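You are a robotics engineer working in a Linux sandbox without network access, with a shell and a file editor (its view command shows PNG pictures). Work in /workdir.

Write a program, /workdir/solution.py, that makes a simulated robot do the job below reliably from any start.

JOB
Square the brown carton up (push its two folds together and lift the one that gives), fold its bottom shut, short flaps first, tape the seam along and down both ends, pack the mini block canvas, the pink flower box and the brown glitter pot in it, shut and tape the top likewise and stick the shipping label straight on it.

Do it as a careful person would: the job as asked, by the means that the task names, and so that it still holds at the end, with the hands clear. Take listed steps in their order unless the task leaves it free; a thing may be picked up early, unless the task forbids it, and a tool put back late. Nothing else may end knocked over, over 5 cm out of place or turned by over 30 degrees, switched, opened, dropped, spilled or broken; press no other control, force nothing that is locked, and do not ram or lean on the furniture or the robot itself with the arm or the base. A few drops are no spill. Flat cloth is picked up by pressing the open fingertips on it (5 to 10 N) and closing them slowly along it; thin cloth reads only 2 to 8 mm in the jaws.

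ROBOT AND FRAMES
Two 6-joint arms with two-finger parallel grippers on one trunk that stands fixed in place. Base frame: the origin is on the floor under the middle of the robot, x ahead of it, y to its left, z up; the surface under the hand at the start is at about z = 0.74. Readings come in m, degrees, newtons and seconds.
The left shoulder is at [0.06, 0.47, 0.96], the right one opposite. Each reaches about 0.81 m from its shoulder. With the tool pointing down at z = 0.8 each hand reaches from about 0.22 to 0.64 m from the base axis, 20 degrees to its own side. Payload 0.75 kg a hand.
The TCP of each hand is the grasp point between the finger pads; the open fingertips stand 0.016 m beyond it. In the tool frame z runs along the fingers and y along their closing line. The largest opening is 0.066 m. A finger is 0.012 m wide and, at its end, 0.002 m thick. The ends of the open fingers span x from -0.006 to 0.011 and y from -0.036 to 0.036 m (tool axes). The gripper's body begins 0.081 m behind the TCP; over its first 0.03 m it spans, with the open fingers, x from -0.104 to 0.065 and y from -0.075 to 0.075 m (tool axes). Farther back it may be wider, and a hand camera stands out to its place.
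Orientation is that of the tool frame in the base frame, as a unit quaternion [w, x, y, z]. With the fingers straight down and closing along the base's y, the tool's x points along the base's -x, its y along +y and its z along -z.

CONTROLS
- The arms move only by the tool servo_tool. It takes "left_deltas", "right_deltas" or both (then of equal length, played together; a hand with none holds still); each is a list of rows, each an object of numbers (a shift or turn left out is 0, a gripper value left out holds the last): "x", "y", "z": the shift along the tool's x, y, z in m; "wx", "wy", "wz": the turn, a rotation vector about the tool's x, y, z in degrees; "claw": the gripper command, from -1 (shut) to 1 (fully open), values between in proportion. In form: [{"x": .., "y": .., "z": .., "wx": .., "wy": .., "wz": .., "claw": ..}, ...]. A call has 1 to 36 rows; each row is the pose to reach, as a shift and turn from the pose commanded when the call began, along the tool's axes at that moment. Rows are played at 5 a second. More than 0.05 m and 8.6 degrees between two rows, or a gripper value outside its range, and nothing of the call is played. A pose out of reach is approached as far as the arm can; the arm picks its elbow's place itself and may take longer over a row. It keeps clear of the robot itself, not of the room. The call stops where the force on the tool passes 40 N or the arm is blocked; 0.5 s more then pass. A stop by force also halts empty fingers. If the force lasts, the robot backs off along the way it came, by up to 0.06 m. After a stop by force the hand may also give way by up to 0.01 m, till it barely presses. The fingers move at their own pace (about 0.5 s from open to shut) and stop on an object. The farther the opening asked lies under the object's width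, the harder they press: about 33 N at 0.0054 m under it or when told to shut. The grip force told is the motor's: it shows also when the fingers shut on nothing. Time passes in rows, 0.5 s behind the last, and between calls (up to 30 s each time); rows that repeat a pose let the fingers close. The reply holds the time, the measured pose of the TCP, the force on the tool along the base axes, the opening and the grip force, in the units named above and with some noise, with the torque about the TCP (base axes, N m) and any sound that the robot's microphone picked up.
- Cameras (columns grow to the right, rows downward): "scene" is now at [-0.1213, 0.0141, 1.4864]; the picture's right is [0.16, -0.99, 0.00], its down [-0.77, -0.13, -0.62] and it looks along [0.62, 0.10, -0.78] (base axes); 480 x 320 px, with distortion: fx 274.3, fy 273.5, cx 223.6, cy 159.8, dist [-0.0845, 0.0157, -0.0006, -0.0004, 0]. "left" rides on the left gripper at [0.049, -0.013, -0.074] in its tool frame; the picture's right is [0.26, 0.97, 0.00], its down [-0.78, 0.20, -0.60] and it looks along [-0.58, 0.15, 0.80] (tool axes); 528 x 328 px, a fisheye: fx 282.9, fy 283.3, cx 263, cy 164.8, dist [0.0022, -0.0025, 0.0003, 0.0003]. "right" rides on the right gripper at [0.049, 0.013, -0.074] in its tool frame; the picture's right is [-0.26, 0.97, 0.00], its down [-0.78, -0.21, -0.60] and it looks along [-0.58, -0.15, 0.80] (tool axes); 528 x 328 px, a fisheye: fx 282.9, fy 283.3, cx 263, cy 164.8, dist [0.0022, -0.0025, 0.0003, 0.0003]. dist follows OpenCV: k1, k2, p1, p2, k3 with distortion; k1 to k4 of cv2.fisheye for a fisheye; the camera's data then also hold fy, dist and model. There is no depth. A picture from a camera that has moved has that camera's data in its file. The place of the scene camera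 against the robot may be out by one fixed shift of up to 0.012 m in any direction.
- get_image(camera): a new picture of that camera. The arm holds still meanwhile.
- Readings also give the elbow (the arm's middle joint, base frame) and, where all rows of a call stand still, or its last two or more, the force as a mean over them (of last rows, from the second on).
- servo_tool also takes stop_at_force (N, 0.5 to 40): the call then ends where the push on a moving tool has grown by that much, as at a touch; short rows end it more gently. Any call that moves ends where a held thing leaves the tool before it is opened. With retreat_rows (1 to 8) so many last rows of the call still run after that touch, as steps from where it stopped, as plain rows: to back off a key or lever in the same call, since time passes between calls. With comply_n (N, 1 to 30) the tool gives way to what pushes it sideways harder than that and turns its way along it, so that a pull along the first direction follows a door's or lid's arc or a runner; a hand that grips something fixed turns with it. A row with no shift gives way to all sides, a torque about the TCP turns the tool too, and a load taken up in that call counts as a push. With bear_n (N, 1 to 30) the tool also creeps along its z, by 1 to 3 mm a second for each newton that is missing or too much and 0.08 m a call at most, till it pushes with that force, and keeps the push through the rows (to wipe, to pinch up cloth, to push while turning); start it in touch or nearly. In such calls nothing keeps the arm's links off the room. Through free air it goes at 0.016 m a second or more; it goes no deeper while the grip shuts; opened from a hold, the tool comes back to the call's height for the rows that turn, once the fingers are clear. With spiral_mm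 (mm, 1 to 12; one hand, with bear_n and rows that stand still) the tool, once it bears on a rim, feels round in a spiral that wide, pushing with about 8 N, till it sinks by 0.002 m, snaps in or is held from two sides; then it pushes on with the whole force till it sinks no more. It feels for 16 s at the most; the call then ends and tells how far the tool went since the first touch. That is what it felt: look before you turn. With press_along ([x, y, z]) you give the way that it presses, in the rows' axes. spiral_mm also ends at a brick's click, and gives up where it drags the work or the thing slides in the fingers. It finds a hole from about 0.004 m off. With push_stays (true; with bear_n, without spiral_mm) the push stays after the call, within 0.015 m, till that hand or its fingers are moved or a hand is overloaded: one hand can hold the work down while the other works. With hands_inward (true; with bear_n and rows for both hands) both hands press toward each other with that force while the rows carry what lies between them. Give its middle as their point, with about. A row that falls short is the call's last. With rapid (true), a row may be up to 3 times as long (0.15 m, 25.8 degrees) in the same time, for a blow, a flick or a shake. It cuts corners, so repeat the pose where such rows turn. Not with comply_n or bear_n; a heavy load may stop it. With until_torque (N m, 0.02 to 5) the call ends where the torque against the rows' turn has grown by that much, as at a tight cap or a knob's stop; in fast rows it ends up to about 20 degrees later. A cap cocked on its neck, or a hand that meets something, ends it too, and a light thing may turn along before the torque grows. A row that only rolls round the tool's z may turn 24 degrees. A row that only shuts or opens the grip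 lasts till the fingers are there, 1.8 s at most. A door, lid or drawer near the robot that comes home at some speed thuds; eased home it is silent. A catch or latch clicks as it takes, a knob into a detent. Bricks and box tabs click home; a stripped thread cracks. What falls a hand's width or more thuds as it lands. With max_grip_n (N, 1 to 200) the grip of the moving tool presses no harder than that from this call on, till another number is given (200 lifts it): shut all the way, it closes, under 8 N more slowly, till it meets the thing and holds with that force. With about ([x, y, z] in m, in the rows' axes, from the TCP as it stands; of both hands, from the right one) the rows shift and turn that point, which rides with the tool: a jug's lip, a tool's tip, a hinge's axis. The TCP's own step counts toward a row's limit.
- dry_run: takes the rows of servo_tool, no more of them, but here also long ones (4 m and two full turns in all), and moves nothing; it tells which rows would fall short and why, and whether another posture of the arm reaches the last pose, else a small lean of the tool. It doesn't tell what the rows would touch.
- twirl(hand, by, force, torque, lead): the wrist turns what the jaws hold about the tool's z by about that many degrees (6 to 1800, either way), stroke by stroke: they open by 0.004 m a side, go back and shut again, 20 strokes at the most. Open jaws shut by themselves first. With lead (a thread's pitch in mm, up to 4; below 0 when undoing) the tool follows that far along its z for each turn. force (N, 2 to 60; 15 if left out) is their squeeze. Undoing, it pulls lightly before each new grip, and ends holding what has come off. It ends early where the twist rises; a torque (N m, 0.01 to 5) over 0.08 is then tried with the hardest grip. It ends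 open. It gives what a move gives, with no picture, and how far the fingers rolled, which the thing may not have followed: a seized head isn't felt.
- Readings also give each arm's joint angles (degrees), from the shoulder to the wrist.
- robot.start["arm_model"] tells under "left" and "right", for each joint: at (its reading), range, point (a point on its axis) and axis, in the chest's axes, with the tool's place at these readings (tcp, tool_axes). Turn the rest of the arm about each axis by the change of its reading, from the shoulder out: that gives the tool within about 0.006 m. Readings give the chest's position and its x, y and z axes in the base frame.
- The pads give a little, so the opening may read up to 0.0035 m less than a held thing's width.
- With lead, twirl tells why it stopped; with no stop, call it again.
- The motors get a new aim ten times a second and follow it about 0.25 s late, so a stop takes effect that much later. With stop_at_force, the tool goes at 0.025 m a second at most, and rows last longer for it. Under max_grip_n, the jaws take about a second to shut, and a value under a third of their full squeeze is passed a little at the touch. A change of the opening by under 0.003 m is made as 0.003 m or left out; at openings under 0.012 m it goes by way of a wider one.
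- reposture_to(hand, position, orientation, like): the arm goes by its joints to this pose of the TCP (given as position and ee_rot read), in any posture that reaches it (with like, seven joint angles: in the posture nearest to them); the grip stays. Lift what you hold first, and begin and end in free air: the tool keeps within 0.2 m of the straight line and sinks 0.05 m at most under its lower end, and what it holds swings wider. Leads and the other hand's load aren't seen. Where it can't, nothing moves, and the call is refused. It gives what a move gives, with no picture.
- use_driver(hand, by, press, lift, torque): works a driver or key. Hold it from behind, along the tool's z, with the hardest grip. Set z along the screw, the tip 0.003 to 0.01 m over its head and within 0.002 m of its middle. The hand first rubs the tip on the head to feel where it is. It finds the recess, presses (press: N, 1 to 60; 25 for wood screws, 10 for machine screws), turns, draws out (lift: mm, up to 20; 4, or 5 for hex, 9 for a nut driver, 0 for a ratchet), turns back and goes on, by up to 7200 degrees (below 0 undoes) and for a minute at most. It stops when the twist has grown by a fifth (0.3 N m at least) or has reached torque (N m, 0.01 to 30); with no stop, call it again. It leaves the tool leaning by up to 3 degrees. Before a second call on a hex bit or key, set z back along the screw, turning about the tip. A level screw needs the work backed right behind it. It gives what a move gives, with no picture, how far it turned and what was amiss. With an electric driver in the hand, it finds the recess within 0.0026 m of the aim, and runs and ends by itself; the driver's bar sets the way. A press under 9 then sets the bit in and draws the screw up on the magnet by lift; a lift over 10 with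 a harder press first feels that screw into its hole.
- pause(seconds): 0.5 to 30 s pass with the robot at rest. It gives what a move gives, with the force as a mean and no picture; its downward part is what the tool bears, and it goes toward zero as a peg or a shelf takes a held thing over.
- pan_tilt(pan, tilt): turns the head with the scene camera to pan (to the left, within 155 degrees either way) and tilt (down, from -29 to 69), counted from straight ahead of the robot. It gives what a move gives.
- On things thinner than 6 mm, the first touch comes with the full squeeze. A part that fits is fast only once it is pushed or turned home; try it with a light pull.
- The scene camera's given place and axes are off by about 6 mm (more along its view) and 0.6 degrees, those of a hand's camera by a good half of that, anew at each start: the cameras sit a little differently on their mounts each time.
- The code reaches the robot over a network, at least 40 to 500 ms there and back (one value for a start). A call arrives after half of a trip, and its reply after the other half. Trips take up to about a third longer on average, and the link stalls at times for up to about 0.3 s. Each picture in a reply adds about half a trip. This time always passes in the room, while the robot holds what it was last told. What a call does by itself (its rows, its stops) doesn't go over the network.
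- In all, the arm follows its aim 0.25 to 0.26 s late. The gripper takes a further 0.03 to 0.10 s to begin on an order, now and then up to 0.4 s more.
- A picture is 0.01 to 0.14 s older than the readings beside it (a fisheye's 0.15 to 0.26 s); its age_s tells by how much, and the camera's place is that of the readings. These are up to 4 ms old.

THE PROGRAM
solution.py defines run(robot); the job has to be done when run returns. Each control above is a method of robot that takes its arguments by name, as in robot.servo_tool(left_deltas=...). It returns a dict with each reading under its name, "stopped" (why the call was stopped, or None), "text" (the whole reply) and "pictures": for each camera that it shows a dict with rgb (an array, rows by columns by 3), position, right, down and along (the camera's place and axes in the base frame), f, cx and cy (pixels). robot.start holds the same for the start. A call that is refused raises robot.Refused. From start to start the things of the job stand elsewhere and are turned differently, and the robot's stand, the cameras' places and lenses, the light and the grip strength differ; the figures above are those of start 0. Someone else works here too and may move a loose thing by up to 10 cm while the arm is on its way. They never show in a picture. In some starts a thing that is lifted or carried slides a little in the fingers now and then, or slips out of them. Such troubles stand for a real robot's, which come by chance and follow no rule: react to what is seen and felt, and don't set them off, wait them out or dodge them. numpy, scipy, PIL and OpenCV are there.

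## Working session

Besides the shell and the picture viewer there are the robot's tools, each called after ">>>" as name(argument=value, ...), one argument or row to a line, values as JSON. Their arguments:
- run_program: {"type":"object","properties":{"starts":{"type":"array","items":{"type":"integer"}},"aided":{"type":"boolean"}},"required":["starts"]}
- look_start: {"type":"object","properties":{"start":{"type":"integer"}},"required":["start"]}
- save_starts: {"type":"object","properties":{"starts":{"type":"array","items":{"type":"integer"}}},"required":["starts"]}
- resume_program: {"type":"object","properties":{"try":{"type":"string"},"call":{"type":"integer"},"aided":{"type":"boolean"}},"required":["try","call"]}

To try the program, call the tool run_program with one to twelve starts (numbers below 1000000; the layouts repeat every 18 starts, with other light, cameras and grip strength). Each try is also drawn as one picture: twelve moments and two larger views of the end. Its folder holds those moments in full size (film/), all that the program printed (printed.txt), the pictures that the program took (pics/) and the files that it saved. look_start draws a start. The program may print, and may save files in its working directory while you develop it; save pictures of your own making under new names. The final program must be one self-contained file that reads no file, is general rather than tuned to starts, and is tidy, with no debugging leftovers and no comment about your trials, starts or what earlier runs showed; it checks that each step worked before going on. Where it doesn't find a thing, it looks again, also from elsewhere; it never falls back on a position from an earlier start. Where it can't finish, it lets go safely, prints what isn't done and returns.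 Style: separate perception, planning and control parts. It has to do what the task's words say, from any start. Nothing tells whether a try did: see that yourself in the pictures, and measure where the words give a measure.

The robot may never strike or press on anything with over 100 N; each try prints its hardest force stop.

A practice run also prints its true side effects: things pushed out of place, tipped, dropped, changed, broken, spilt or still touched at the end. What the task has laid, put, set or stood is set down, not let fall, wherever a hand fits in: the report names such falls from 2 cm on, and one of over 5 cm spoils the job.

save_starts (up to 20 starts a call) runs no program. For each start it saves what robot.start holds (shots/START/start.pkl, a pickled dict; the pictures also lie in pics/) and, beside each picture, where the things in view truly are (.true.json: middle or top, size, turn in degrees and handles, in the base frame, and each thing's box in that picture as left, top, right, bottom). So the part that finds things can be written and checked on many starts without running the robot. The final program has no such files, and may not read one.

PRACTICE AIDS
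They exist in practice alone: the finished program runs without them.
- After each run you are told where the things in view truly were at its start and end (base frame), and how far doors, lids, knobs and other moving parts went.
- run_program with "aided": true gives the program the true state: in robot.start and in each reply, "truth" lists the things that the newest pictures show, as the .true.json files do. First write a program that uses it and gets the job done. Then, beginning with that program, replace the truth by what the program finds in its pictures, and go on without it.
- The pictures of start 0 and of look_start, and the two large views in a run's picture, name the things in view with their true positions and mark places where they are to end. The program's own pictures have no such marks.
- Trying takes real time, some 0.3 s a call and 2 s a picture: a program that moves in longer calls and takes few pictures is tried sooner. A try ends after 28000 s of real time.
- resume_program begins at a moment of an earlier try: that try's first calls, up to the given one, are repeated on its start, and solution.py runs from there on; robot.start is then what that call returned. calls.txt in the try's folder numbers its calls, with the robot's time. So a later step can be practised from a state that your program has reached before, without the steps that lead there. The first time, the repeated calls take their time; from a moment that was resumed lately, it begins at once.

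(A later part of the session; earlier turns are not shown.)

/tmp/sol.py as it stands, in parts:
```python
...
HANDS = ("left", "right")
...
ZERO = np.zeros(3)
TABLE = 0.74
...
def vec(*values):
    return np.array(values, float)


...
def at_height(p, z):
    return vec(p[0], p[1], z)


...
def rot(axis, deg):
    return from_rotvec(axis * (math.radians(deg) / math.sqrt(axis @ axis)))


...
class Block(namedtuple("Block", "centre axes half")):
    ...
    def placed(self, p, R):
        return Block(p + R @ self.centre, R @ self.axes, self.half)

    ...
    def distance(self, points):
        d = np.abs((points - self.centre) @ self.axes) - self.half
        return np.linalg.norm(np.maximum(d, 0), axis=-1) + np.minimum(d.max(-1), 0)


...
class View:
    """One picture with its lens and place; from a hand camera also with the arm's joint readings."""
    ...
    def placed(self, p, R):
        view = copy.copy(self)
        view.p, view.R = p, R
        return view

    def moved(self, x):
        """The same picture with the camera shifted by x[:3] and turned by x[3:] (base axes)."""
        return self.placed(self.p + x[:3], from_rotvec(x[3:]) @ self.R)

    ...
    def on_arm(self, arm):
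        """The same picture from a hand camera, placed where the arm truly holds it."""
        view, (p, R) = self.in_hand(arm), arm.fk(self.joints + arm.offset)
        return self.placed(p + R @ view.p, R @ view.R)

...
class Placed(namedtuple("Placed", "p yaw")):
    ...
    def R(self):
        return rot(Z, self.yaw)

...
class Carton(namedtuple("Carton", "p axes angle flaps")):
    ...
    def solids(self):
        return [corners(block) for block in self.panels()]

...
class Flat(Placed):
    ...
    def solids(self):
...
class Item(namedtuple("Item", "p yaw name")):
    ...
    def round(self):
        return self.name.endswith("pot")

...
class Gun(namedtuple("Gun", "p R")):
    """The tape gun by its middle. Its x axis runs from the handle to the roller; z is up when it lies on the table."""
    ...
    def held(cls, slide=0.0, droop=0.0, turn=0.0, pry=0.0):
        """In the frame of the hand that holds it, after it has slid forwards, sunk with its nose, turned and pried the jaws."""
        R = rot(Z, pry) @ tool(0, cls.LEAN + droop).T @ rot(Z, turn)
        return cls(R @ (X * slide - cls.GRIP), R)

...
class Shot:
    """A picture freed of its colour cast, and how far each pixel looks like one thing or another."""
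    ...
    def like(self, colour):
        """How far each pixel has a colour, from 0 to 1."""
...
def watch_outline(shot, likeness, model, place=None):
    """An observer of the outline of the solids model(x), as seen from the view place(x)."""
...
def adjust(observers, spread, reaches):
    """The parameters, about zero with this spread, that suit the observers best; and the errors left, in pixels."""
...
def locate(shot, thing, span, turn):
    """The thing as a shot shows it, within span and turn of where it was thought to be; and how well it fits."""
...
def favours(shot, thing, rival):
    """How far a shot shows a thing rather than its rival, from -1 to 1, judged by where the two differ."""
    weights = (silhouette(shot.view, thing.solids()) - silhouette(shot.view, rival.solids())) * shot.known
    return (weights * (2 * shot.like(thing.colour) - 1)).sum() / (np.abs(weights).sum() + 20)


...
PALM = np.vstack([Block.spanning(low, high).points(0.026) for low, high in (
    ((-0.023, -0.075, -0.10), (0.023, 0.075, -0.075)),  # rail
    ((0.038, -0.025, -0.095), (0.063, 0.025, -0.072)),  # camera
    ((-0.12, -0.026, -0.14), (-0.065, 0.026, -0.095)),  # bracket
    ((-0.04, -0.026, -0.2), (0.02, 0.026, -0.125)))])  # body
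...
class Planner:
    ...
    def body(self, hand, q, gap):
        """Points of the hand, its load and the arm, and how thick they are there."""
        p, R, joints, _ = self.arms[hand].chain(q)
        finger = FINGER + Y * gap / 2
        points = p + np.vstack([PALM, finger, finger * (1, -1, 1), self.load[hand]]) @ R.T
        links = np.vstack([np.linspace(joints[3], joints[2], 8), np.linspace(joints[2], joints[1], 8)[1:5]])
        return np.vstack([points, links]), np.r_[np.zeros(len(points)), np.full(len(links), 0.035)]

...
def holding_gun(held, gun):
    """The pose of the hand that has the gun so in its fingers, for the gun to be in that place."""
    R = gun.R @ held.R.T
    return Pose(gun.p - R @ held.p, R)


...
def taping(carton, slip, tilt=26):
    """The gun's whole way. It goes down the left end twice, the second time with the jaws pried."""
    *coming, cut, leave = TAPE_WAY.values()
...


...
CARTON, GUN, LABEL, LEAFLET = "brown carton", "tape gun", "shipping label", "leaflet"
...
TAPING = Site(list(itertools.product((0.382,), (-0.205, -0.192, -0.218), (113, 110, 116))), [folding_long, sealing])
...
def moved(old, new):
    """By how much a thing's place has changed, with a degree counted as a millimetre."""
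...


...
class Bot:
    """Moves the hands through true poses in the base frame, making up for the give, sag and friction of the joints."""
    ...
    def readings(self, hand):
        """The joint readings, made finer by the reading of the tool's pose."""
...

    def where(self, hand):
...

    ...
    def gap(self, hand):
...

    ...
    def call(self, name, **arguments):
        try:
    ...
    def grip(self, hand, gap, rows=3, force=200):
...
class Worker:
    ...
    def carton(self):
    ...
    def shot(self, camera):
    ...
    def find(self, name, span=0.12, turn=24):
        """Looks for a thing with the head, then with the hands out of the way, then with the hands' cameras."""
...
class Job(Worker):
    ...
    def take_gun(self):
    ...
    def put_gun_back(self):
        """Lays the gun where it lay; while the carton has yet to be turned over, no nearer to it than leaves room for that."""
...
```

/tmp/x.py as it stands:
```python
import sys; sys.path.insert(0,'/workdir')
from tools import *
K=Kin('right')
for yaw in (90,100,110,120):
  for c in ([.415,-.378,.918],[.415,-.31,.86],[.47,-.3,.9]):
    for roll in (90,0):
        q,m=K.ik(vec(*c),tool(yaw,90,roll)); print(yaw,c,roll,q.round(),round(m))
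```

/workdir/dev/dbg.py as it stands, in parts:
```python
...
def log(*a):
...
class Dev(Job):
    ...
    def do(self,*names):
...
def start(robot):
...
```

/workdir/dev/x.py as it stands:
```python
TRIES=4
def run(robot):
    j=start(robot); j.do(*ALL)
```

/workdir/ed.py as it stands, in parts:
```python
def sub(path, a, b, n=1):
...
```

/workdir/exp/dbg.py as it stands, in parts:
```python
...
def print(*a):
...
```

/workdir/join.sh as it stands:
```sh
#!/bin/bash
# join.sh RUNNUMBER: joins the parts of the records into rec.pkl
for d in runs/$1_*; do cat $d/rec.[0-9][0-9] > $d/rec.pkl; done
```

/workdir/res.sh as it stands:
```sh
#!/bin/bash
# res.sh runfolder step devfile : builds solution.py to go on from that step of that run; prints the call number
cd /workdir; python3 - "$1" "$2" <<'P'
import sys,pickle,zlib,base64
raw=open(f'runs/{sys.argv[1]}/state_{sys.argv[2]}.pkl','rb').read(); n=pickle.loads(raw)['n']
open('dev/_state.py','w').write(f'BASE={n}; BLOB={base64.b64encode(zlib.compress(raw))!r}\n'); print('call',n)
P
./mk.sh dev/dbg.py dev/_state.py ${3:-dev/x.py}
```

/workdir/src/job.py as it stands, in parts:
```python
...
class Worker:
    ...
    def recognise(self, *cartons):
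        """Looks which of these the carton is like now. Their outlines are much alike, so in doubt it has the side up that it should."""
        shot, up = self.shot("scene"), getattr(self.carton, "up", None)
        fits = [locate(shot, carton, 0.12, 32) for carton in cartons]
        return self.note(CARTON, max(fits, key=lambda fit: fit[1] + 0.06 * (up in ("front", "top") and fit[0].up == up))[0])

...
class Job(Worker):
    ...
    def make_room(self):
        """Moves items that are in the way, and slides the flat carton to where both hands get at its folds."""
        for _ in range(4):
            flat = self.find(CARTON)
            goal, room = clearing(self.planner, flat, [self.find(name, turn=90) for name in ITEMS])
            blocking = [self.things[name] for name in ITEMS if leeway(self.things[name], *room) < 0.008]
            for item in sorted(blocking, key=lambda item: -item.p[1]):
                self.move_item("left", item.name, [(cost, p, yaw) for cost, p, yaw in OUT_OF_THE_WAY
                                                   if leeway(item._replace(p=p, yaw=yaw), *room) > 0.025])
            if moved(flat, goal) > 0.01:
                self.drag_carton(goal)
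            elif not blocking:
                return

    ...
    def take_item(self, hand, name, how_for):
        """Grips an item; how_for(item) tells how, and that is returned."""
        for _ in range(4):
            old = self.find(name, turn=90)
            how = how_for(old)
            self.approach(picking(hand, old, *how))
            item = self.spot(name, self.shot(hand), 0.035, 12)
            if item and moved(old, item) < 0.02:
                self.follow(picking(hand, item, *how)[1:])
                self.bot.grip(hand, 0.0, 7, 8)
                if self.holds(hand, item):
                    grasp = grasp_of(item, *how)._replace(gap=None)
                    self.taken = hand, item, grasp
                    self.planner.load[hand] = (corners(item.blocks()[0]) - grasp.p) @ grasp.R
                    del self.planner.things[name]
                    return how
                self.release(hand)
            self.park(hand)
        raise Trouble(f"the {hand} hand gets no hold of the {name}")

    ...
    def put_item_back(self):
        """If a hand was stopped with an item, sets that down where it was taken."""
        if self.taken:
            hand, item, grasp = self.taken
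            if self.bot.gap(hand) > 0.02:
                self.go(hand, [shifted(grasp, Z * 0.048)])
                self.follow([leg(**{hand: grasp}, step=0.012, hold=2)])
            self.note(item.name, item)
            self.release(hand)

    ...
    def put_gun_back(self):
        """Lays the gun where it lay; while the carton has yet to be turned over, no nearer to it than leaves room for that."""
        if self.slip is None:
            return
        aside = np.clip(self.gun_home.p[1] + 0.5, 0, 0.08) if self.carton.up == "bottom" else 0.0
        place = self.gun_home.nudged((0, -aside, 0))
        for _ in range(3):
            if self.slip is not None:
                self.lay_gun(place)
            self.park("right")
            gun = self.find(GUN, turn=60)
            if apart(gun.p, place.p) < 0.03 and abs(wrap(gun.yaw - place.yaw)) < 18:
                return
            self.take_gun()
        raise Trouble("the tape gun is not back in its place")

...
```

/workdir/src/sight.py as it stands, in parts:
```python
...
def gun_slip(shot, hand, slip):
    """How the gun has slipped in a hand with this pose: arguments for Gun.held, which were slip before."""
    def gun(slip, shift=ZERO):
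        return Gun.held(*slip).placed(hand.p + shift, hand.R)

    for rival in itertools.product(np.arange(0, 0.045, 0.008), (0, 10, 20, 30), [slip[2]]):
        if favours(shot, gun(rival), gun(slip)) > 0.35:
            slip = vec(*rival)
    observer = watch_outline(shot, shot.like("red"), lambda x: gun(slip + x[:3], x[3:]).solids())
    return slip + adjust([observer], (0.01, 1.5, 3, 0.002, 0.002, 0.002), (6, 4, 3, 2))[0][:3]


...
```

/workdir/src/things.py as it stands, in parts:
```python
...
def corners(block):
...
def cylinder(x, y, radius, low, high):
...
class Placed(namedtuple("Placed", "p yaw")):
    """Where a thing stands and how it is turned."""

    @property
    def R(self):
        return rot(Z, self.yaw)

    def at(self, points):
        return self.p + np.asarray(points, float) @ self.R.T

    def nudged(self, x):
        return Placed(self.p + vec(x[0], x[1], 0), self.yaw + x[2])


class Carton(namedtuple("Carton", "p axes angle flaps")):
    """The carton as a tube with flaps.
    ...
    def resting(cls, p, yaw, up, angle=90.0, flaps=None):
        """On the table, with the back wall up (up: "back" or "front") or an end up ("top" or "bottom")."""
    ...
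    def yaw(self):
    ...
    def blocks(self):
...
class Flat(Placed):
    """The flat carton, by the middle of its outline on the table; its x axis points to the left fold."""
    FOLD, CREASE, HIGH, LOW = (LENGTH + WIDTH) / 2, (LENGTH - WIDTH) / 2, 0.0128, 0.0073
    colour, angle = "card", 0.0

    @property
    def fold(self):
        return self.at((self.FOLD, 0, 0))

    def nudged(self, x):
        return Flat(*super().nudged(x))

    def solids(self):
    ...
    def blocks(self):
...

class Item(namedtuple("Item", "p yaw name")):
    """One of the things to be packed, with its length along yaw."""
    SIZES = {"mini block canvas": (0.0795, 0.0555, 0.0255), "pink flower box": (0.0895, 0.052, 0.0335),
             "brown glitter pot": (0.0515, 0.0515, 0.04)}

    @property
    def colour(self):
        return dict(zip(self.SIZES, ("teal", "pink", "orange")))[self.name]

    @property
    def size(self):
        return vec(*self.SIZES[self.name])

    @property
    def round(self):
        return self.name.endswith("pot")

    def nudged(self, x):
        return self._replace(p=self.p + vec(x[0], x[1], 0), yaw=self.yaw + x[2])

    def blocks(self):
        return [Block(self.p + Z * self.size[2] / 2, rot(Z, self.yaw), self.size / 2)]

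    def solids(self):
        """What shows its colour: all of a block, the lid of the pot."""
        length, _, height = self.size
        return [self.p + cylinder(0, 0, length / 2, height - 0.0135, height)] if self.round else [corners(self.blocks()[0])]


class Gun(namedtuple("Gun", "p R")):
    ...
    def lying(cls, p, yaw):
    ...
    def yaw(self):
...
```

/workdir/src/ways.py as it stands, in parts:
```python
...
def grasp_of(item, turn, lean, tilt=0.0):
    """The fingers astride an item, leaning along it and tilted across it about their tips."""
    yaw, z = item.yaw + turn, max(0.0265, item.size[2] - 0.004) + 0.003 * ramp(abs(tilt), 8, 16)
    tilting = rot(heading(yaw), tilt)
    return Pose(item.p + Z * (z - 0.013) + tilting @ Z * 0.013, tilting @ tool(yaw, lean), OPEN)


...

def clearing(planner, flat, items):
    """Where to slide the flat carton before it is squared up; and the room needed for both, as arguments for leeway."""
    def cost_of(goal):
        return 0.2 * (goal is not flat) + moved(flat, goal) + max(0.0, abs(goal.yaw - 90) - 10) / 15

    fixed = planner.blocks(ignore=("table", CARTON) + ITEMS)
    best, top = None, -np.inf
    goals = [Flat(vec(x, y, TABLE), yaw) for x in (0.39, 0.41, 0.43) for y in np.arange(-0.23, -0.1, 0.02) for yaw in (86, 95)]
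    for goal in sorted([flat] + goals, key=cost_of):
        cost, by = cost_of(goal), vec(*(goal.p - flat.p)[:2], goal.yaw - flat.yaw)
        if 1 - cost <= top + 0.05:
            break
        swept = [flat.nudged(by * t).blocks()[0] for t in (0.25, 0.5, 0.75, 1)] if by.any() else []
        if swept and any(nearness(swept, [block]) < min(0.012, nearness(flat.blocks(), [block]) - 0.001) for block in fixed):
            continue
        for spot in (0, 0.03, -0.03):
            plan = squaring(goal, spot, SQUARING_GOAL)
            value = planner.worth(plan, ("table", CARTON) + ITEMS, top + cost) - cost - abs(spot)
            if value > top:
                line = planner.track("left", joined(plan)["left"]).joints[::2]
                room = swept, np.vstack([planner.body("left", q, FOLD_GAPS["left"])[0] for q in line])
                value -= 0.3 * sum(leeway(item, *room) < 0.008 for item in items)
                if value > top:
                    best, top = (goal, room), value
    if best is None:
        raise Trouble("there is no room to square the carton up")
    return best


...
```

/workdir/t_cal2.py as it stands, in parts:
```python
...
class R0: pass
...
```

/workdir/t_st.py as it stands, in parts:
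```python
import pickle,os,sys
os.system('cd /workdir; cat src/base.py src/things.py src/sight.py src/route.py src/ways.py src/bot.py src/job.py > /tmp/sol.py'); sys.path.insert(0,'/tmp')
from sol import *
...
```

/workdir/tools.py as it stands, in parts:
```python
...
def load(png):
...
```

```bash
cd /workdir && ls runs/1[01][0-9]*/rec.pkl runs/12*/rec.pkl 2>/dev/null | sed 's/runs.//; s/.rec.pkl//' | tr '\n' ' '; df -h . | tail -1; cat > t_sl.py <<'E'
from t_cal2 import *
import glob
def looks(run):
    d=pickle.load(open(f'/workdir/runs/{run}/state_square.pkl','rb')); W,pl=load(run,'square')
    f=open(f'runs/{run}/rec.pkl','rb'); n=0
    while True:
        try: name,k,o=pickle.load(f)
        except EOFError: return
        if name=='start': r=R0(); r.start=o; b=Bot(r); b.arms.update(pl.arms); continue
        if name=='note':
            if o[0]=='held':
                a=Gun(*o[1])
                yield n,Shot(View(b.now['pictures']['scene'],None).moved(d['vars']['head']),d['vars']['table']['scene'],[pl.body(h,b.readings(h)+b.arms[h].offset,b.gap(h)) for h in HANDS]),b.where('right'),math.degrees(math.atan2(a.R[2,0],-a.R[0,0]))-35
            continue
        n+=1; b.now.update(o)
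def gs(shot,hand,slip,grid,sp):
    def gun(slip, shift=ZERO): return Gun.held(*slip).placed(hand.p + shift, hand.R)
    for rival in itertools.product(np.arange(0, 0.045, 0.008), grid, [slip[2]]):
        if favours(shot, gun(rival), gun(slip)) > 0.35: slip = vec(*rival)
    observer = watch_outline(shot, shot.like("red"), lambda x: gun(slip + x[:3], x[3:]).solids())
    return slip + adjust([observer], (0.01, sp, 3, 0.002, 0.002, 0.002), (6, 4, 3, 2))[0][:3]
if __name__=='__main__':
  for run in sys.argv[1:]:
    o=run
    for n,sh,h,t in looks(run):
        g=lambda s:Gun.held(*s).placed(h.p,h.R)
        o+=f"\n {n} true{t:.0f} "+' '.join(str(np.round(gs(sh,h,np.zeros(3),*a)*(1000,1,1)).astype(int)) for a in (((0,10,20,30),1.5),((0,18,30),1.5),((0,18,30),3)))+f" fav10 {favours(sh,g((0,10,0)),g((0,0,0))):.2f} fav18 {favours(sh,g((0,18,0)),g((0,0,0))):.2f}"
    print(o)
E
python3 t_sl.py 127_start61 127_start62
```

```text
100_start0 101_start0 102_start0 103_start0 105_start4 115_start24 115_start33 117_start113 117_start24 117_start27 117_start45 122_start109 122_start113 122_start144 122_start177 122_start24 122_start45 124_start144 125_start144 126_start46 127_start58 127_start59 127_start60 127_start61 127_start62 127_start63 /dev/vda        252G  5.4G   76G   7% /
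127_start61
 247 true2 [-3  0  1] [-3  0  1] [-3  1  0] fav10 -0.09 fav18 -0.41
 253 true2 [0 0 0] [0 0 0] [0 1 0] fav10 0.07 fav18 -0.09
 273 true1 [0 0 0] [0 0 0] [0 1 0] fav10 -0.61 fav18 -0.77
 309 true0 [ 5  0 -1] [ 5  0 -1] [ 5 -1 -1] fav10 -0.59 fav18 -0.56
 650 true2 [-3  0  0] [-3  0  0] [-3  0  0] fav10 -0.06 fav18 -0.40
 656 true2 [1 0 0] [1 0 0] [1 0 0] fav10 0.09 fav18 0.05
 676 true6 [3 9 1] [-1  1  3] [0 2 3] fav10 0.39 fav18 -0.16
 687 true6 [-1  1  2] [-1  1  2] [-1  3  2] fav10 0.24 fav18 -0.09
 711 true1 [-3  0  0] [-3  0  0] [-2  1  0] fav10 -0.05 fav18 -0.39
 717 true1 [2 0 0] [2 0 0] [2 0 0] fav10 0.07 fav18 0.04
 737 true4 [-3  0  3] [-3  0  3] [-1  2  1] fav10 0.02 fav18 -0.42
 772 true5 [1 0 1] [1 0 1] [1 1 1] fav10 0.01 fav18 -0.23
127_start62
 261 true1 [1 0 1] [1 0 1] [1 0 1] fav10 -0.20 fav18 -0.49
 267 true3 [4 1 0] [4 1 0] [4 1 0] fav10 0.06 fav18 -0.17
 287 true3 [-6 10  4] [3 0 2] [3 0 2] fav10 0.41 fav18 0.04
 297 true-0 [ 7  0 -1] [ 7  0 -1] [ 7 -1 -1] fav10 -0.50 fav18 -0.62
 321 true0 [4 0 0] [4 0 0] [4 0 0] fav10 -0.35 fav18 -0.55
 327 true2 [ 6  0 -1] [ 6  0 -1] [ 6  0 -1] fav10 -0.10 fav18 -0.25
 349 true4 [ 0 10  3] [1 0 1] [1 0 1] fav10 0.44 fav18 0.25
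 359 true1 [10  0  1] [10  0  1] [10  1  1] fav10 -0.26 fav18 -0.44
 383 true1 [0 0 0] [0 0 0] [0 0 0] fav10 -0.28 fav18 -0.55
 389 true3 [2 0 0] [2 0 0] [2 1 0] fav10 0.08 fav18 -0.17
 409 true3 [0 0 3] [0 0 3] [0 0 3] fav10 0.25 fav18 -0.04
 445 true-2 [15  0 -2] [15  0 -2] [14 -1 -1] fav10 -0.65 fav18 -0.55
 709 true0 [3 0 1] [3 0 1] [3 0 1] fav10 -0.30 fav18 -0.51
 715 true3 [6 0 0] [6 0 0] [6 0 0] fav10 0.08 fav18 -0.01
 735 true4 [5 0 1] [5 0 1] [ 4 -1  2] fav10 -0.19 fav18 -0.41
 771 true-0 [ 9  0 -1] [ 9  0 -1] [ 9 -1 -1] fav10 -0.63 fav18 -0.66
```

```bash
cd /workdir && for d in runs/10[7-9]_* runs/11[0-5]_* runs/12[367]_*; do x=$(sed '/== fold_short_flaps2/,$d' $d/log.txt | grep -o " [bflr]tf=-\?[0-9]*" | sort | uniq -c | sort -rn | head -3 | tr -s ' ' | tr '\n' ';'); [ -n "$x" ] && echo "$d $x"; done; ls -d runs/10[7-9]_* runs/11[0-5]_* runs/12[367]_* | wc -l; cat ed.py
```

```text
runs/127_start60  9 btf=7; 3 btf=6; 2 btf=9;
76
def sub(path, a, b, n=1):
    s=open(path).read(); assert s.count(a)>=1,(path,a); open(path,'w').write(s.replace(a,b) if n==0 else s.replace(a,b,n))

import re
def func(path,name,new,indent=''):
    import textwrap
    if indent and not new.startswith(indent): new=textwrap.indent(new,indent)
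    s=open(path).read(); m=re.search(rf'^{indent}def {name}\(.*?(?=^\n+(?:{indent}\S|\S)|\Z)',s,re.S|re.M); assert m,name
    open(path,'w').write(s[:m.start()]+new+s[m.end():])
W='src/ways.py'; J='src/job.py'; B='src/bot.py'; D='dev/dbg.py'; S='src/sight.py'
```

```bash
cd /workdir && python3 - <<'E'
import glob,re,numpy as np
for d in sorted(glob.glob('runs/10[6-9]_*')+glob.glob('runs/11[0-5]_*')+glob.glob('runs/12[367]_*')):
    last={}; o=''
    for l in open(d+'/log.txt'):
        if 'gun slip' in l: last.pop('pe gun',None)
        m=re.match(r'\s+see n=(\d+) (pe gun| label|eaflet)\*? \[\s*(\S+)\s+([-\d.]+)\s*\]',l)
        if 'stick_label' in l: break
        if m and 'MISS' not in l:
            p=np.array([float(m[3]),float(m[4])])
            if m[2] in last and np.linalg.norm(p-last[m[2]])>.02: o+=f' {m[2]} n{m[1]} {np.round((p-last[m[2]])*1000)}'
            last[m[2]]=p
    if o: print(d,o)
E
```

```text
runs/106_start8  eaflet n51 [  5. -27.]
runs/107_start8  eaflet n50 [  5. -27.]
runs/108_start8  eaflet n94 [  4. -28.]
runs/109_start8  eaflet n50 [  4. -28.]
runs/110_start8  eaflet n49 [  5. -27.]
runs/111_start17  pe gun n344 [-154.   13.]
runs/111_start27  eaflet n50 [-13. -18.]
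runs/111_start8  eaflet n50 [  4. -27.]
runs/112_start19   label n647 [   5. -127.]  label n651 [22.  0.]  label n653 [-22.   0.]  label n655 [22.  1.]  label n657 [-22.  -1.]  label n659 [23.  1.]  label n661 [-23.  -1.]  label n663 [27.  3.]  label n667 [-27.  -3.]  label n670 [24.  1.]  label n672 [-24.  -1.]  label n674 [23.  1.]  label n676 [-23.  -1.]  label n678 [23.  1.]  label n680 [-23.  -1.]  label n682 [26.  2.]
runs/112_start26   label n736 [  58. -165.]  label n739 [43.  6.]  label n741 [-43.  -6.]  label n743 [47.  5.]  label n745 [-47.  -5.]  label n747 [46.  5.]  label n749 [-46.  -5.]  label n751 [49.  7.]  label n755 [-49.  -7.]  label n758 [48.  6.]  label n760 [-48.  -6.]  label n762 [46.  5.]  label n764 [-46.  -5.]  label n766 [48.  5.]  label n768 [-48.  -5.]  label n770 [46.  5.]
runs/112_start27  eaflet n50 [-13. -19.]
runs/114_start27  eaflet n50 [-13. -19.]
runs/115_start34  eaflet n53 [ 13. -16.]
runs/126_start46  eaflet n50 [ -7. -22.]
runs/126_start53  eaflet n49 [-25.   5.]
runs/126_start54  eaflet n49 [-22.   1.]
runs/126_start56  eaflet n48 [  2. -24.]
runs/127_start61  eaflet n49 [-14. -19.]
```

```bash
cd /workdir && cp -r src old/src127 && python3 - <<'E'
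from ed import *
T='src/things.py'
sub(S,'(0, 10, 20, 30), [slip[2]]','(0, 18, 30), [slip[2]]')
sub(T,'''    colour, angle = "card", 0.0
''','''    colour, angle, up = "card", 0.0, "back"
''')
sub(J,'''self.shot("scene"), getattr(self.carton, "up", None)''','''self.shot("scene"), self.carton.up''')
sub(J,'''if self.carton.up == "bottom" else 0.0''','''if self.carton.up != "top" else 0.0''')
sub(J,'''        """Moves items that are in the way, and slides the flat carton to where both hands get at its folds."""
''','''        """Moves things that are in the way, and slides the flat carton to where both hands get at its folds."""
        if crowded(self.find(GUN, turn=60)):
            self.take_gun()
            self.put_gun_back()
''')
sub(W,'''def clearing(planner''','''def crowded(gun):
    """Whether the hand would be short of room at the gun once the carton stands ready for taping."""
    (x, y, yaw), grasp = TAPING.places[0], holding_gun(Gun.held(), gun)
    return Carton.resting(vec(x, y, 0), yaw, "bottom").blocks()[0].distance(grasp.p + PALM @ grasp.R.T).min() < 0.03


def clearing(planner''')
sub(T,'''    def nudged(self, x):
        return self._replace(p=self.p + vec(x[0], x[1], 0), yaw=self.yaw + x[2])
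''','''    @property
    def squeeze(self):
        """How hard it is gripped, in newtons."""
        return 20 if self.round else 8

    def nudged(self, x):
        return self._replace(p=self.p + vec(x[0], x[1], 0), yaw=self.yaw + x[2])
''')
sub(J,'self.bot.grip(hand, 0.0, 7, 8)','self.bot.grip(hand, 0.0, 7, item.squeeze)')
sub(J,'''            hand, item, grasp = self.taken
''','''            hand, item, grasp = self.taken
            self.bot.call("pause", seconds=1.0)
''')
E
cat > dev/_x.py <<'E'
TRIES=2
def run(robot):
    j=start(robot); j.do('pack:brown glitter pot')
E
./res.sh 127_start61 pack_pot dev/_x.py; python3 -c "
from t_st import *
for g in ((.475,-.396,4),(.537,-.424,2),(.529,-.465,-4),(.471,-.48,7),(.449,-.486,15)): print(crowded(Gun.lying(vec(*g[:2],0),g[2])))"
```

```text
call 450
True
False
False
False
False
```

>>> resume_program(
  try="127_start61",
  call=450,
  aided=true,
)

```text
start 61: the program ran to its end; ended at 1079 s after 84 calls; force stops 0; side effects: none; picture: runs/128_start61/film.png
truly, at the start (base frame, m): mini block canvas middle [0.516, 0.05, 0.757], turned -101.0 degrees; brown carton inside top [0.386, -0.116, 0.823], turned -97.0 degrees; pink flower box middle [0.45, 0.194, 0.757], turned 22.0 degrees; brown glitter pot middle [0.358, 0.074, 0.76], turned -139.0 degrees; shipping label middle [0.584, 0.172, 0.815], turned -79.0 degrees; brown carton front bottom flap middle [0.34, -0.11, 0.742], turned to 0.0 degrees (shut 90.0, open 0.0); brown carton left bottom flap middle [0.347, -0.081, 0.748], turned to 0.0 degrees (shut 90.0, open 0.0); brown carton back bottom flap middle [0.319, -0.269, 0.751], turned to 0.0 degrees (shut 90.0, open 0.0); brown carton left wall middle [0.439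, -0.093, 0.748], turned to 2.0 degrees (shut 90.0, open 0.0); brown carton back wall middle [0.414, -0.281, 0.751], turned to 178.0 degrees (shut 90.0, open 0.0); brown carton left top flap middle [0.531, -0.105, 0.748], turned to 0.0 degrees (shut 90.0, open 0.0); brown carton front top flap middle [0.531, -0.135, 0.742], turned to 0.0 degrees (shut 90.0, open 0.0); brown carton back top flap middle [0.51, -0.294, 0.751], turned to 0.0 degrees (shut 90.0, open 0.0); label feeder middle [0.61, 0.177, 0.777], turned -79.0 degrees
truly, at the end (base frame, m): brown carton middle [0.467, -0.17, 0.797], turned -83.0 degrees; mini block canvas middle [0.337, -0.19, 0.765], turned -172.0 degrees; pink flower box middle [0.41, -0.18, 0.764], turned -174.0 degrees; brown glitter pot middle [0.41, -0.182, 0.801], turned -58.0 degrees; shipping label middle [0.584, 0.172, 0.815], turned -79.0 degrees; brown carton right top flap middle [0.4, -0.294, 0.89], turned to 0.0 degrees (shut 90.0, open 0.0); red tape gun middle [0.471, -0.501, 0.769], turned 6.0 degrees; brown carton right wall middle [0.4, -0.294, 0.797], turned to 87.6 degrees (shut 90.0, open 0.0); brown carton back top flap middle [0.304, -0.197, 0.894], turned to -1.4 degrees (shut 90.0, open 0.0); brown carton right bottom flap middle [0.393, -0.254, 0.746], turned to 90.0 degrees (shut 90.0, open 0.0); brown carton back wall middle [0.305, -0.196, 0.797], turned to 92.4 degrees (shut 90.0, open 0.0); brown carton front top flap middle [0.466, -0.17, 0.894], turned to 1.1 degrees (shut 90.0, open 0.0); brown carton left top flap middle [0.372, -0.072, 0.89], turned to -0.0 degrees (shut 90.0, open 0.0); label feeder middle [0.61, 0.177, 0.777], turned -79.0 degrees; brown carton back bottom flap middle [0.346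, -0.191, 0.742], turned to 90.3 degrees (shut 90.0, open 0.0); brown carton left wall middle [0.372, -0.072, 0.797], turned to 87.6 degrees (shut 90.0, open 0.0)
truly, parts that move: brown carton front bottom flap turns from 90 (shut) to 0 (open) degrees: 0 at the start, 0 to 90.5 on the way, 90.2 at the end; brown carton left bottom flap turns from 90 (shut) to 0 (open) degrees: 0 at the start, 0 to 159.8 on the way, 90 at the end; brown carton back bottom flap turns from 90 (shut) to 0 (open) degrees: 0 at the start, 0 to 90.4 on the way, 90.3 at the end; brown carton left wall turns from 90 (shut) to 0 (open) degrees: 2 at the start, 2 to 135 on the way, 87.6 at the end; brown carton back wall turns from 90 (shut) to 0 (open) degrees: 178 at the start, 45 to 178 on the way, 92.4 at the end; brown carton left top flap turns from 90 (shut) to 0 (open) degrees: 0 at the start, 0 to 0 on the way, -0 at the end; brown carton front top flap turns from 90 (shut) to 0 (open) degrees: 0 at the start, -0.6 to 1.3 on the way, 1.1 at the end; brown carton back top flap turns from 90 (shut) to 0 (open) degrees: 0 at the start, -1.8 to 2.8 on the way, -1.4 at the end
trouble: a hand was stopped (stopped in row 7 (right hand): the held
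```

```bash
cd /workdir && ./join.sh 128; cut -c1-150 runs/128_start61/log.txt; python3 t_gr.py 128; python3 calls.py 128_start61 17 26 right | cut -c1-150
```

```text
== pack_pot t=906 n=0
   see n=1 carton [ 0.381 -0.184] 98 s0.81 err[-6. -1.  2.] -0 tilt0 bBf=90 bw=92 rBf=90 rw=88
   see n=2 er pot [0.338 0.159] -60 s0.76 err[-2. -3.  0.] 0
   see n=4 er pot* [0.341 0.161] -60 s0.84 err[ 1. -1.  0.] 0
   see n=14 er pot [0.332 0.016] 0 s0.71 err[-3. -2.  0.] 0
   choose 0.61 [np.float64(15.0), 12] 0s
   see n=16 er pot* [0.332 0.015] 0 s0.73 err[-3. -3.  0.] 0
   !! call 21 STOP stopped in row 7 (right hand): the held thing left the tool; the commanded pose is now the measured one
TROUBLE n=21 t=945 a hand was stopped (stopped in row 7 (right hand): the held thing left the tool; the commanded pose is now the measured one)
   see n=25 carton [ 0.381 -0.184] 98 s0.81 err[-6. -1.  2.] -0 tilt0 bw=92 fBf=90 lw=88 rBf=90 rw=88
   recovered n=25
   see n=26 carton [ 0.381 -0.184] 98 s0.81 err[-6. -1.  2.] -0 tilt0 bw=92 fBf=90 lw=88 rBf=90 rw=88
   inside {'teal': 42, 'pink': 48, 'orange': 15}
   see n=30 er pot [ 0.324 -0.003] 0 s0.71 err[-2. -2.  0.] 0
   see n=31 er pot [ 0.324 -0.003] 0 s0.71 err[-2. -2.  0.] 0
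   see n=34 er pot* [ 0.327 -0.002] 0 s0.84 err[ 1. -1.  0.] 0
   see n=44 carton [ 0.381 -0.184] 97 s0.81 err[-6. -1.  2.] -0 tilt0 bBf=90 bw=92 rBf=90 rw=88
   see n=45 er pot [0.333 0.16 ] -270 s0.74 err[-2. -3.  0.] 0
   see n=47 er pot* [0.336 0.162] -270 s0.81 err[ 1. -1.  0.] 0
   see n=54 er pot [0.313 0.102] -270 s0.75 err[-2. -3.  0.] 0
   see n=56 er pot* [0.316 0.104] -270 s0.81 err[ 1. -1.  0.] 0
   see n=66 er pot [0.332 0.013] 0 s0.71 err[-3. -3.  0.] 0
   choose 0.37 [np.float64(15.0), 12] 0s
   see n=68 er pot* [0.331 0.013] 0 s0.73 err[-4. -3.  0.] 0
   see n=74 carton [ 0.379 -0.184] 97 s0.61 err[-7. -1.  2.] -1 tilt0 bw=92 lBf=90 lw=88 rBf=90 rw=88
   see n=81 carton [ 0.38  -0.184] 98 s0.75 err[-6. -1.  2.] 0 tilt0 bw=92 lBf=90 lw=88 rBf=90 rw=88
   inside {'teal': 41, 'pink': 23, 'orange': 40}
== end t=1079 n=84
128_start61
   l7 F18:50.4,50.4,50.4,50.4 | r19 F19:50.4,50.4
   l37 F19:48.8,48.8,48.8,48.8 | l59 F18:50.6,50.6,50.6,50.6
   r71 F19:50.4,50.4,50.4,50.4,50.4,50.4,50.4
17 935.5 r [332 23 811] F[-6 -13 2] q[65 45 69 -12 57 53] g66 
18 937.2 r [331 24 778] F[1 2 4] q[65 49 69 -12 53 53] g66 
19 940.0 r [332 23 778] F[-1 -1 5] q[65 49 69 -12 53 54] g50 
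20 941.6 r [331 22 814] F[1 1 -8] q[65 45 68 -12 58 52] g50 
21 944.6 r [332 24 995] F[5 11 5] q[65 38 46 -10 87 47] g5 stopped in row 7 (righ heard: thud
22 946.4 r [333 24 995] F[6 12 5] q[65 38 46 -10 87 47] g0 
23 947.9 r [332 22 995] F[0 0 0] q[65 38 46 -10 87 47] g66 
24 952.1 r [324 -500 1025] F[7 -1 4] q[-7 -31 128 1 62 -10] g66 
```

```bash
cd /workdir; ./res.sh 127_start58 pack_pot dev/_x.py
```

```text
call 442
```

>>> resume_program(
  try="127_start58",
  call=442,
  aided=true,
)

```text
start 58: the program ran to its end; ended at 1042 s after 62 calls; force stops 0; side effects: none; picture: runs/129_start58/film.png
truly, at the start (base frame, m): mini block canvas middle [0.368, -0.006, 0.757], turned -172.0 degrees; brown carton inside top [0.435, -0.19, 0.823], turned -90.0 degrees; pink flower box middle [0.5, 0.171, 0.757], turned -3.0 degrees; brown glitter pot middle [0.449, -0.041, 0.76], turned 13.0 degrees; shipping label middle [0.595, 0.075, 0.815], turned -90.0 degrees; brown carton front bottom flap middle [0.389, -0.19, 0.742], turned to 0.0 degrees (shut 90.0, open 0.0); brown carton back bottom flap middle [0.389, -0.35, 0.751], turned to 0.0 degrees (shut 90.0, open 0.0); brown carton left bottom flap middle [0.393, -0.16, 0.748], turned to 0.0 degrees (shut 90.0, open 0.0); brown carton back wall middle [0.485, -0.35, 0.751], turned to 178.0 degrees (shut 90.0, open 0.0); brown carton left wall middle [0.485, -0.16, 0.748], turned to 2.0 degrees (shut 90.0, open 0.0); brown carton front top flap middle [0.581, -0.19, 0.742], turned to 0.0 degrees (shut 90.0, open 0.0); brown carton left top flap middle [0.577, -0.16, 0.748], turned to 0.0 degrees (shut 90.0, open 0.0); brown carton back top flap middle [0.581, -0.35, 0.751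], turned to 0.0 degrees (shut 90.0, open 0.0); label feeder middle [0.621, 0.075, 0.777], turned -90.0 degrees; red tape gun middle [0.514, -0.611, 0.769], turned 10.0 degrees; carton leaflet middle [0.809, -0.27, 0.873], turned -90.0 degrees
truly, at the end (base frame, m): brown carton middle [0.479, -0.177, 0.797], turned -83.0 degrees; mini block canvas middle [0.346, -0.192, 0.765], turned 7.0 degrees; pink flower box middle [0.426, -0.188, 0.764], turned 6.0 degrees; brown glitter pot middle [0.425, -0.187, 0.801], turned 92.0 degrees; shipping label middle [0.595, 0.075, 0.815], turned -90.0 degrees; brown carton right top flap middle [0.411, -0.301, 0.89], turned to -0.0 degrees (shut 90.0, open 0.0); brown carton right wall middle [0.411, -0.301, 0.797], turned to 87.7 degrees (shut 90.0, open 0.0); brown carton back top flap middle [0.316, -0.202, 0.894], turned to -1.4 degrees (shut 90.0, open 0.0); red tape gun middle [0.517, -0.606, 0.769], turned 7.0 degrees; brown carton back wall middle [0.317, -0.202, 0.797], turned to 92.3 degrees (shut 90.0, open 0.0); brown carton right bottom flap middle [0.405, -0.26, 0.746], turned to 90.0 degrees (shut 90.0, open 0.0); brown carton front top flap middle [0.479, -0.177, 0.894], turned to -0.3 degrees (shut 90.0, open 0.0); brown carton left top flap middle [0.385, -0.078, 0.89], turned to 0.0 degrees (shut 90.0, open 0.0); brown carton back bottom flap middle [0.357, -0.197, 0.742], turned to 90.3 degrees (shut 90.0, open 0.0); brown carton left wall middle [0.385, -0.078, 0.797], turned to 87.7 degrees (shut 90.0, open 0.0); brown carton front bottom flap middle [0.438, -0.182, 0.742], turned to 90.3 degrees (shut 90.0, open 0.0)
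truly, parts that move: brown carton front bottom flap turns from 90 (shut) to 0 (open) degrees: 0 at the start, -0.5 to 90.5 on the way, 90.3 at the end; brown carton back bottom flap turns from 90 (shut) to 0 (open) degrees: 0 at the start, -0.8 to 90.5 on the way, 90.3 at the end; brown carton left bottom flap turns from 90 (shut) to 0 (open) degrees: 0 at the start, 0 to 166.2 on the way, 90 at the end; brown carton back wall turns from 90 (shut) to 0 (open) degrees: 178 at the start, 45 to 178 on the way, 92.3 at the end; brown carton left wall turns from 90 (shut) to 0 (open) degrees: 2 at the start, 2 to 135 on the way, 87.7 at the end; brown carton front top flap turns from 90 (shut) to 0 (open) degrees: 0 at the start, -0.3 to 2.2 on the way, -0.3 at the end; brown carton left top flap turns from 90 (shut) to 0 (open) degrees: 0 at the start, 0 to 0 on the way, 0 at the end; brown carton back top flap turns from 90 (shut) to 0 (open) degrees: 0 at the start, -1.8 to 1.5 on the way, -1.4 at the end
trouble: a hand was stopped (stopped in row 4 (right hand): the held
```

```bash
cd /workdir && ./join.sh 129; cut -c1-150 runs/129_start58/log.txt; python3 t_gr.py 129; python3 calls.py 129_start58 17 26 right | cut -c1-150
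```

```text
== pack_pot t=914 n=0
   see n=1 carton [ 0.393 -0.186] 97 s0.84 err[-5.  4.  2.] -0 tilt0 bBf=90 bw=92 lw=88 rBf=90 rw=88
   see n=2 er pot [0.42  0.271] -320 s0.66 err[-6. -5.  0.] 0
   see n=4 er pot* [0.421 0.279] -320 s0.88 err[-5.  3.  0.] 0
   see n=14 er pot [0.33  0.011] 0 s0.74 err[-5. -0.  0.] 0
   choose 0.69 [np.float64(15.0), 12] 0s
   see n=16 er pot* [0.322 0.011] 0 s0.72 err[-13.  -0.   0.] 0
   !! call 20 STOP stopped in row 4 (right hand): the held thing left the tool; the commanded pose is now the measured one
TROUBLE n=20 t=955 a hand was stopped (stopped in row 4 (right hand): the held thing left the tool; the commanded pose is now the measured one)
   see n=25 carton [ 0.393 -0.186] 97 s0.85 err[-5.  4.  2.] -0 tilt0 bw=92 fBf=90 lw=88 rBf=90 rw=88
   recovered n=25
   see n=26 carton [ 0.393 -0.186] 97 s0.84 err[-5.  4.  2.] 0 tilt0 bw=92 fBf=90 lw=88 rBf=90 rw=88
   inside {'teal': 34, 'pink': 45, 'orange': 11}
   see n=30 er pot [0.317 0.023] 0 s0.74 err[-3. -0.  0.] 0
   see n=31 carton [ 0.393 -0.186] 97 s0.85 err[-5.  4.  2.] 0 tilt0 bBf=90 bw=92 lw=88 rBf=90 rw=88
   see n=32 er pot [0.316 0.023] 0 s0.74 err[-4. -0.  0.] 0
   see n=34 er pot* [0.315 0.027] 0 s0.84 err[-5.  4.  0.] 0
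   see n=44 er pot [0.335 0.014] 0 s0.75 err[-4. -0.  0.] 0
   choose 0.8 [np.float64(15.0), 12] 0s
   see n=46 er pot* [0.328 0.013] 0 s0.73 err[-11.  -1.   0.] 0
   see n=52 carton [ 0.393 -0.186] 98 s0.60 err[-5.  3.  2.] 0 tilt0 bBf=90 bw=92 fBf=90 lBf=90 lw=88 rBf=90
   see n=59 carton [ 0.393 -0.186] 97 s0.79 err[-5.  3.  2.] 0 tilt0 bBf=90 bw=92 fBf=90 lBf=90 lw=88 rBf=90 rw=88
   inside {'teal': 38, 'pink': 22, 'orange': 39}
== end t=1042 n=62
129_start58
   l7 F18:50.5,50.5,50.5,50.5 | l37 F18:50.5,50.5,50.5,50.5
   r49 F18:50.5,50.5,50.5,50.5,50.5,50.5,50.5
17 946.8 r [330 13 810] F[-6 -12 2] q[64 44 72 -11 56 52] g66 
18 948.6 r [329 12 776] F[0 -1 4] q[64 47 72 -12 52 53] g66 
19 951.7 r [329 11 774] F[-3 -4 3] q[64 47 73 -12 52 53] g50 
20 954.8 r [328 13 819] F[2 5 0] q[64 43 72 -11 57 52] g6 stopped in row 4 (righ
21 956.6 r [328 13 819] F[2 5 0] q[64 43 72 -11 57 52] g0 
22 958.3 r [326 13 819] F[1 1 -1] q[64 43 72 -11 57 52] g66 
23 960.0 r [325 13 885] F[1 1 -6] q[65 38 67 -10 66 50] g66 
24 964.8 r [321 -502 1025] F[8 0 3] q[-8 -31 128 2 63 -11] g66 
```

```bash
cd /workdir && python3 - <<'E'
from ed import *
T='src/things.py'
sub(T,'''class Item(namedtuple("Item", "p yaw name")):
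    """One of the things to be packed, with its length along yaw."""
''','''class Item(namedtuple("Item", "p yaw name tipped", defaults=[False])):
    """One of the things to be packed, with its length along yaw. If it is the pot and lies on its side, p is under its lid."""
''')
sub(T,'''        return vec(*self.SIZES[self.name])
''','''        return vec(0.0665, 0.0515, 0.0515) if self.tipped else vec(*self.SIZES[self.name])
''')
sub(T,'''        return self.name.endswith("pot")
''','''        return self.colour == "orange" and not self.tipped
''')
sub(T,'return 20 if self.round else 8','return 20 if self.round or self.tipped else 8')
sub(T,'''        length, _, height = self.size
        return [self.p + cylinder(0, 0, length / 2, height - 0.0135, height)] if self.round else [corners(self.blocks()[0])]
''','''        _, width, height = self.size
        lid = cylinder(0, 0, width / 2, -0.0068, 0.0068)
        if self.tipped:
            return [self.p + Z * width / 2 + lid @ (rot(Z, self.yaw) @ rot(Y, 90)).T]
        return [self.p + Z * (height - 0.0068) + lid if self.round else corners(self.blocks()[0])]
''')
sub(W,'''item.yaw + turn, max(0.0265, item.size[2] - 0.004) + 0.003''','''item.yaw + turn, (0.031 if item.tipped else max(0.0265, item.size[2] - 0.004)) + 0.003''')
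E
cat > t_tip.py <<'E'
from t_cal2 import *
def spots(run,name):
    d=pickle.load(open(f'/workdir/runs/{run}/state_pack_pot.pkl','rb')); W,pl=load(run,'pack_pot')
    f=open(f'runs/{run}/rec.pkl','rb'); n=0
    while True:
        try: nm,k,o=pickle.load(f)
        except EOFError: return
        if nm=='start': r=R0(); r.start=o; b=Bot(r); b.arms.update(pl.arms); continue
        if nm=='note':
            if o[0]=='spot' and o[1]==name:
                v=View(b.now['pictures'][cam],None if cam=='scene' else b.readings(cam))
                sh=Shot(v.moved(d['vars']['head']),d['vars']['table']['scene'],[pl.body(h,b.readings(h)+b.arms[h].offset,b.gap(h)) for h in HANDS]) if cam=='scene' else Shot(v.on_arm(b.arms[cam]),d['vars']['table'][cam])
                yield n,cam,sh,o,{t['name']:t for t in b.now['truth']}.get(name)
            continue
        n+=1; b.now.update(o); cam=k.get('camera')
if __name__=='__main__':
  N='brown glitter pot'; ims=[]
  for run in sys.argv[1:]:
    for n,cam,sh,o,t in spots(run,N):
        if not t or t['centre'][2]<.7: continue
        p=at_height(np.array(t['centre']),TABLE); s=f'{run[9:]} {n} {cam} z{t["centre"][2]}'
        fits=[locate(sh,Item(p,0,N,tp),.05,90) for tp in (False,True)]
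        for g,sc in fits: s+=f' | s{sc:.2f} {np.round((g.p-p)[:2]*1000)} y{g.yaw:.0f}'
        print(s,f'fav {favours(sh,fits[1][0],fits[0][0]):.2f}')
E
python3 t_tip.py 127_start58 127_start61
```

```text
58 47 scene z0.76 | s0.73 [-6.  2.] y0 | s0.82 [ 3. -0.] y30 fav 0.23
58 51 scene z0.76 | s0.73 [-6.  2.] y0 | s0.82 [2. 1.] y23 fav 0.14
58 64 scene z0.76 | s0.73 [-7.  2.] y0 | s0.82 [2. 1.] y23 fav 0.09
58 66 left z0.76 | s0.85 [-5.  4.] y0 | s0.88 [-2. -1.] y-61 fav -0.44
58 87 scene z0.76 | s0.67 [-6. -5.] y0 | s0.77 [-1. -3.] y62 fav 0.38
58 99 scene z0.76 | s0.66 [-6. -5.] y0 | s0.77 [-3. -5.] y72 fav 0.27
58 378 scene z0.76 | s0.67 [-6. -5.] y0 | s0.77 [-4. -5.] y72 fav 0.32
58 411 scene z0.76 | s0.66 [-6. -5.] y0 | s0.78 [-3. -5.] y72 fav 0.29
58 444 scene z0.76 | s0.68 [-6. -5.] y0 | s0.78 [-1. -2.] y62 fav 0.40
58 446 left z0.76 | s0.87 [-6.  3.] y0 | s0.89 [1. 9.] y43 fav -0.63
58 456 scene z0.76 | s0.74 [-5.  0.] y0 | s0.82 [4. 0.] y22 fav 0.14
58 458 right z0.76 | s0.71 [-12.   0.] y0 | s0.77 [-4.  1.] y7 fav -0.63
58 475 scene z0.765 | s0.09 [-16.  22.] y0 | s0.42 [-7. 13.] y-84 fav 0.66
58 476 scene z0.765 | s0.09 [-16.  23.] y0 | s0.42 [-7. 14.] y-84 fav 0.66
58 478 left z0.765 | s0.55 [-11.  24.] y0 | s0.79 [-7. 15.] y-53 fav 0.76
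58 480 scene z0.765 | s0.09 [-16.  23.] y0 | s0.42 [-7. 14.] y-84 fav 0.66
58 481 scene z0.765 | s0.09 [-16.  22.] y0 | s0.42 [-7. 14.] y-84 fav 0.67
58 483 left z0.765 | s0.54 [-7. 15.] y0 | s0.77 [-8. 16.] y-54 fav 0.69
58 486 left z0.765 | s0.69 [-14.  15.] y0 | s0.87 [-9. 16.] y-73 fav 0.70
58 493 scene z0.766 | s0.10 [-39.  -2.] y0 | s0.37 [-6. 12.] y-92 fav 0.55
58 494 scene z0.766 | s0.09 [-39.  -1.] y0 | s0.39 [-6. 12.] y-92 fav 0.56
58 496 left z0.766 | s0.61 [-6. 16.] y0 | s0.81 [-5. 16.] y-89 fav 0.78
58 499 left z0.766 | s0.78 [-4. 19.] y0 | s0.88 [-5. 15.] y-70 fav 0.50
58 506 scene z0.766 | s0.08 [32.  9.] y0 | s0.37 [-6. 12.] y-92 fav 0.47
58 507 scene z0.766 | s0.07 [33.  5.] y0 | s0.39 [-5. 13.] y-92 fav 0.43
58 509 left z0.766 | s0.62 [-6. 16.] y0 | s0.79 [-6. 16.] y-62 fav 0.64
58 516 scene z0.766 | s0.08 [32.  7.] y0 | s0.38 [-6. 13.] y-92 fav 0.46
58 517 scene z0.766 | s0.06 [32.  7.] y0 | s0.39 [-5. 12.] y-92 fav 0.51
58 519 left z0.766 | s0.63 [-6. 17.] y0 | s0.81 [-6. 16.] y-67 fav 0.70
58 521 scene z0.766 | s0.05 [-10.  20.] y0 | s0.39 [-5. 13.] y-92 fav 0.73
58 522 scene z0.766 | s0.06 [32.  7.] y0 | s0.36 [-7. 12.] y-92 fav 0.47
58 524 left z0.766 | s0.63 [-6. 17.] y0 | s0.81 [-6. 16.] y-74 fav 0.80
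58 527 left z0.766 | s0.74 [-5. 18.] y0 | s0.87 [-7. 18.] y-71 fav 0.60
58 534 scene z0.766 | s0.12 [-10.  24.] y0 | s0.45 [-6. 10.] y-90 fav 0.74
58 535 scene z0.766 | s0.12 [-10.  24.] y0 | s0.45 [-5. 10.] y-90 fav 0.71
58 537 left z0.766 | s0.71 [-4. 17.] y0 | s0.83 [-5. 15.] y89 fav 0.50
58 540 left z0.766 | s0.79 [-7. 30.] y0 | s0.86 [-6. 19.] y-55 fav 0.38
61 49 scene z0.76 | s0.73 [-2. -3.] y0 | s0.82 [ 7. -1.] y22 fav 0.09
61 53 scene z0.76 | s0.73 [-2. -3.] y0 | s0.82 [ 7. -1.] y22 fav 0.11
61 54 scene z0.76 | s0.73 [-2. -3.] y0 | s0.82 [ 7. -1.] y22 fav 0.10
61 56 left z0.76 | s0.85 [ 1. -1.] y0 | s0.91 [ 9. -2.] y2 fav -0.47
61 89 scene z0.76 | s0.77 [-2. -3.] y0 | s0.80 [ 3. -2.] y-22 fav 0.05
61 384 scene z0.76 | s0.77 [-3. -4.] y0 | s0.80 [ 4. -2.] y0 fav 0.08
61 419 scene z0.76 | s0.77 [-2. -3.] y0 | s0.80 [ 2. -1.] y-22 fav 0.04
61 452 scene z0.76 | s0.76 [-3. -3.] y0 | s0.80 [ 3. -1.] y-19 fav 0.07
61 454 left z0.76 | s0.85 [ 1. -1.] y0 | s0.89 [ 7. -7.] y-43 fav -0.46
61 464 scene z0.76 | s0.71 [-2. -2.] y0 | s0.82 [ 6. -2.] y22 fav 0.29
61 466 right z0.76 | s0.74 [-3. -2.] y0 | s0.81 [ 4. -0.] y13 fav -0.57
61 483 scene z0.76 | s0.71 [-3. -3.] y0 | s0.81 [ 4. -2.] y7 fav 0.22
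61 485 scene z0.76 | s0.70 [-3. -3.] y0 | s0.81 [ 4. -2.] y7 fav 0.21
61 487 left z0.76 | s0.82 [-0. -2.] y0 | s0.87 [8. 0.] y13 fav -0.40
61 497 scene z0.76 | s0.71 [-3. -2.] y0 | s0.81 [ 5. -1.] y17 fav 0.17
61 499 right z0.76 | s0.73 [-3. -3.] y0 | s0.81 [ 5. -1.] y12 fav -0.61
61 506 scene z0.76 | s0.73 [-2. -2.] y0 | s0.82 [ 7. -2.] y8 fav 0.18
61 512 scene z0.76 | s0.73 [-2. -2.] y0 | s0.81 [ 7. -2.] y8 fav 0.16
61 513 scene z0.76 | s0.73 [-2. -2.] y0 | s0.81 [ 6. -2.] y8 fav 0.17
61 515 left z0.76 | s0.83 [ 0. -2.] y0 | s0.77 [ -3. -13.] y46 fav 0.15
61 526 scene z0.76 | s0.74 [-1. -3.] y0 | s0.82 [6. 1.] y42 fav 0.18
61 528 left z0.76 | s0.87 [ 2. -1.] y0 | s0.87 [6. 6.] y59 fav -0.64
61 538 scene z0.76 | s0.72 [-3. -2.] y0 | s0.81 [ 6. -2.] y27 fav 0.24
61 540 right z0.76 | s0.70 [-3. -2.] y0 | s0.77 [ 5. -1.] y8 fav -0.61
```

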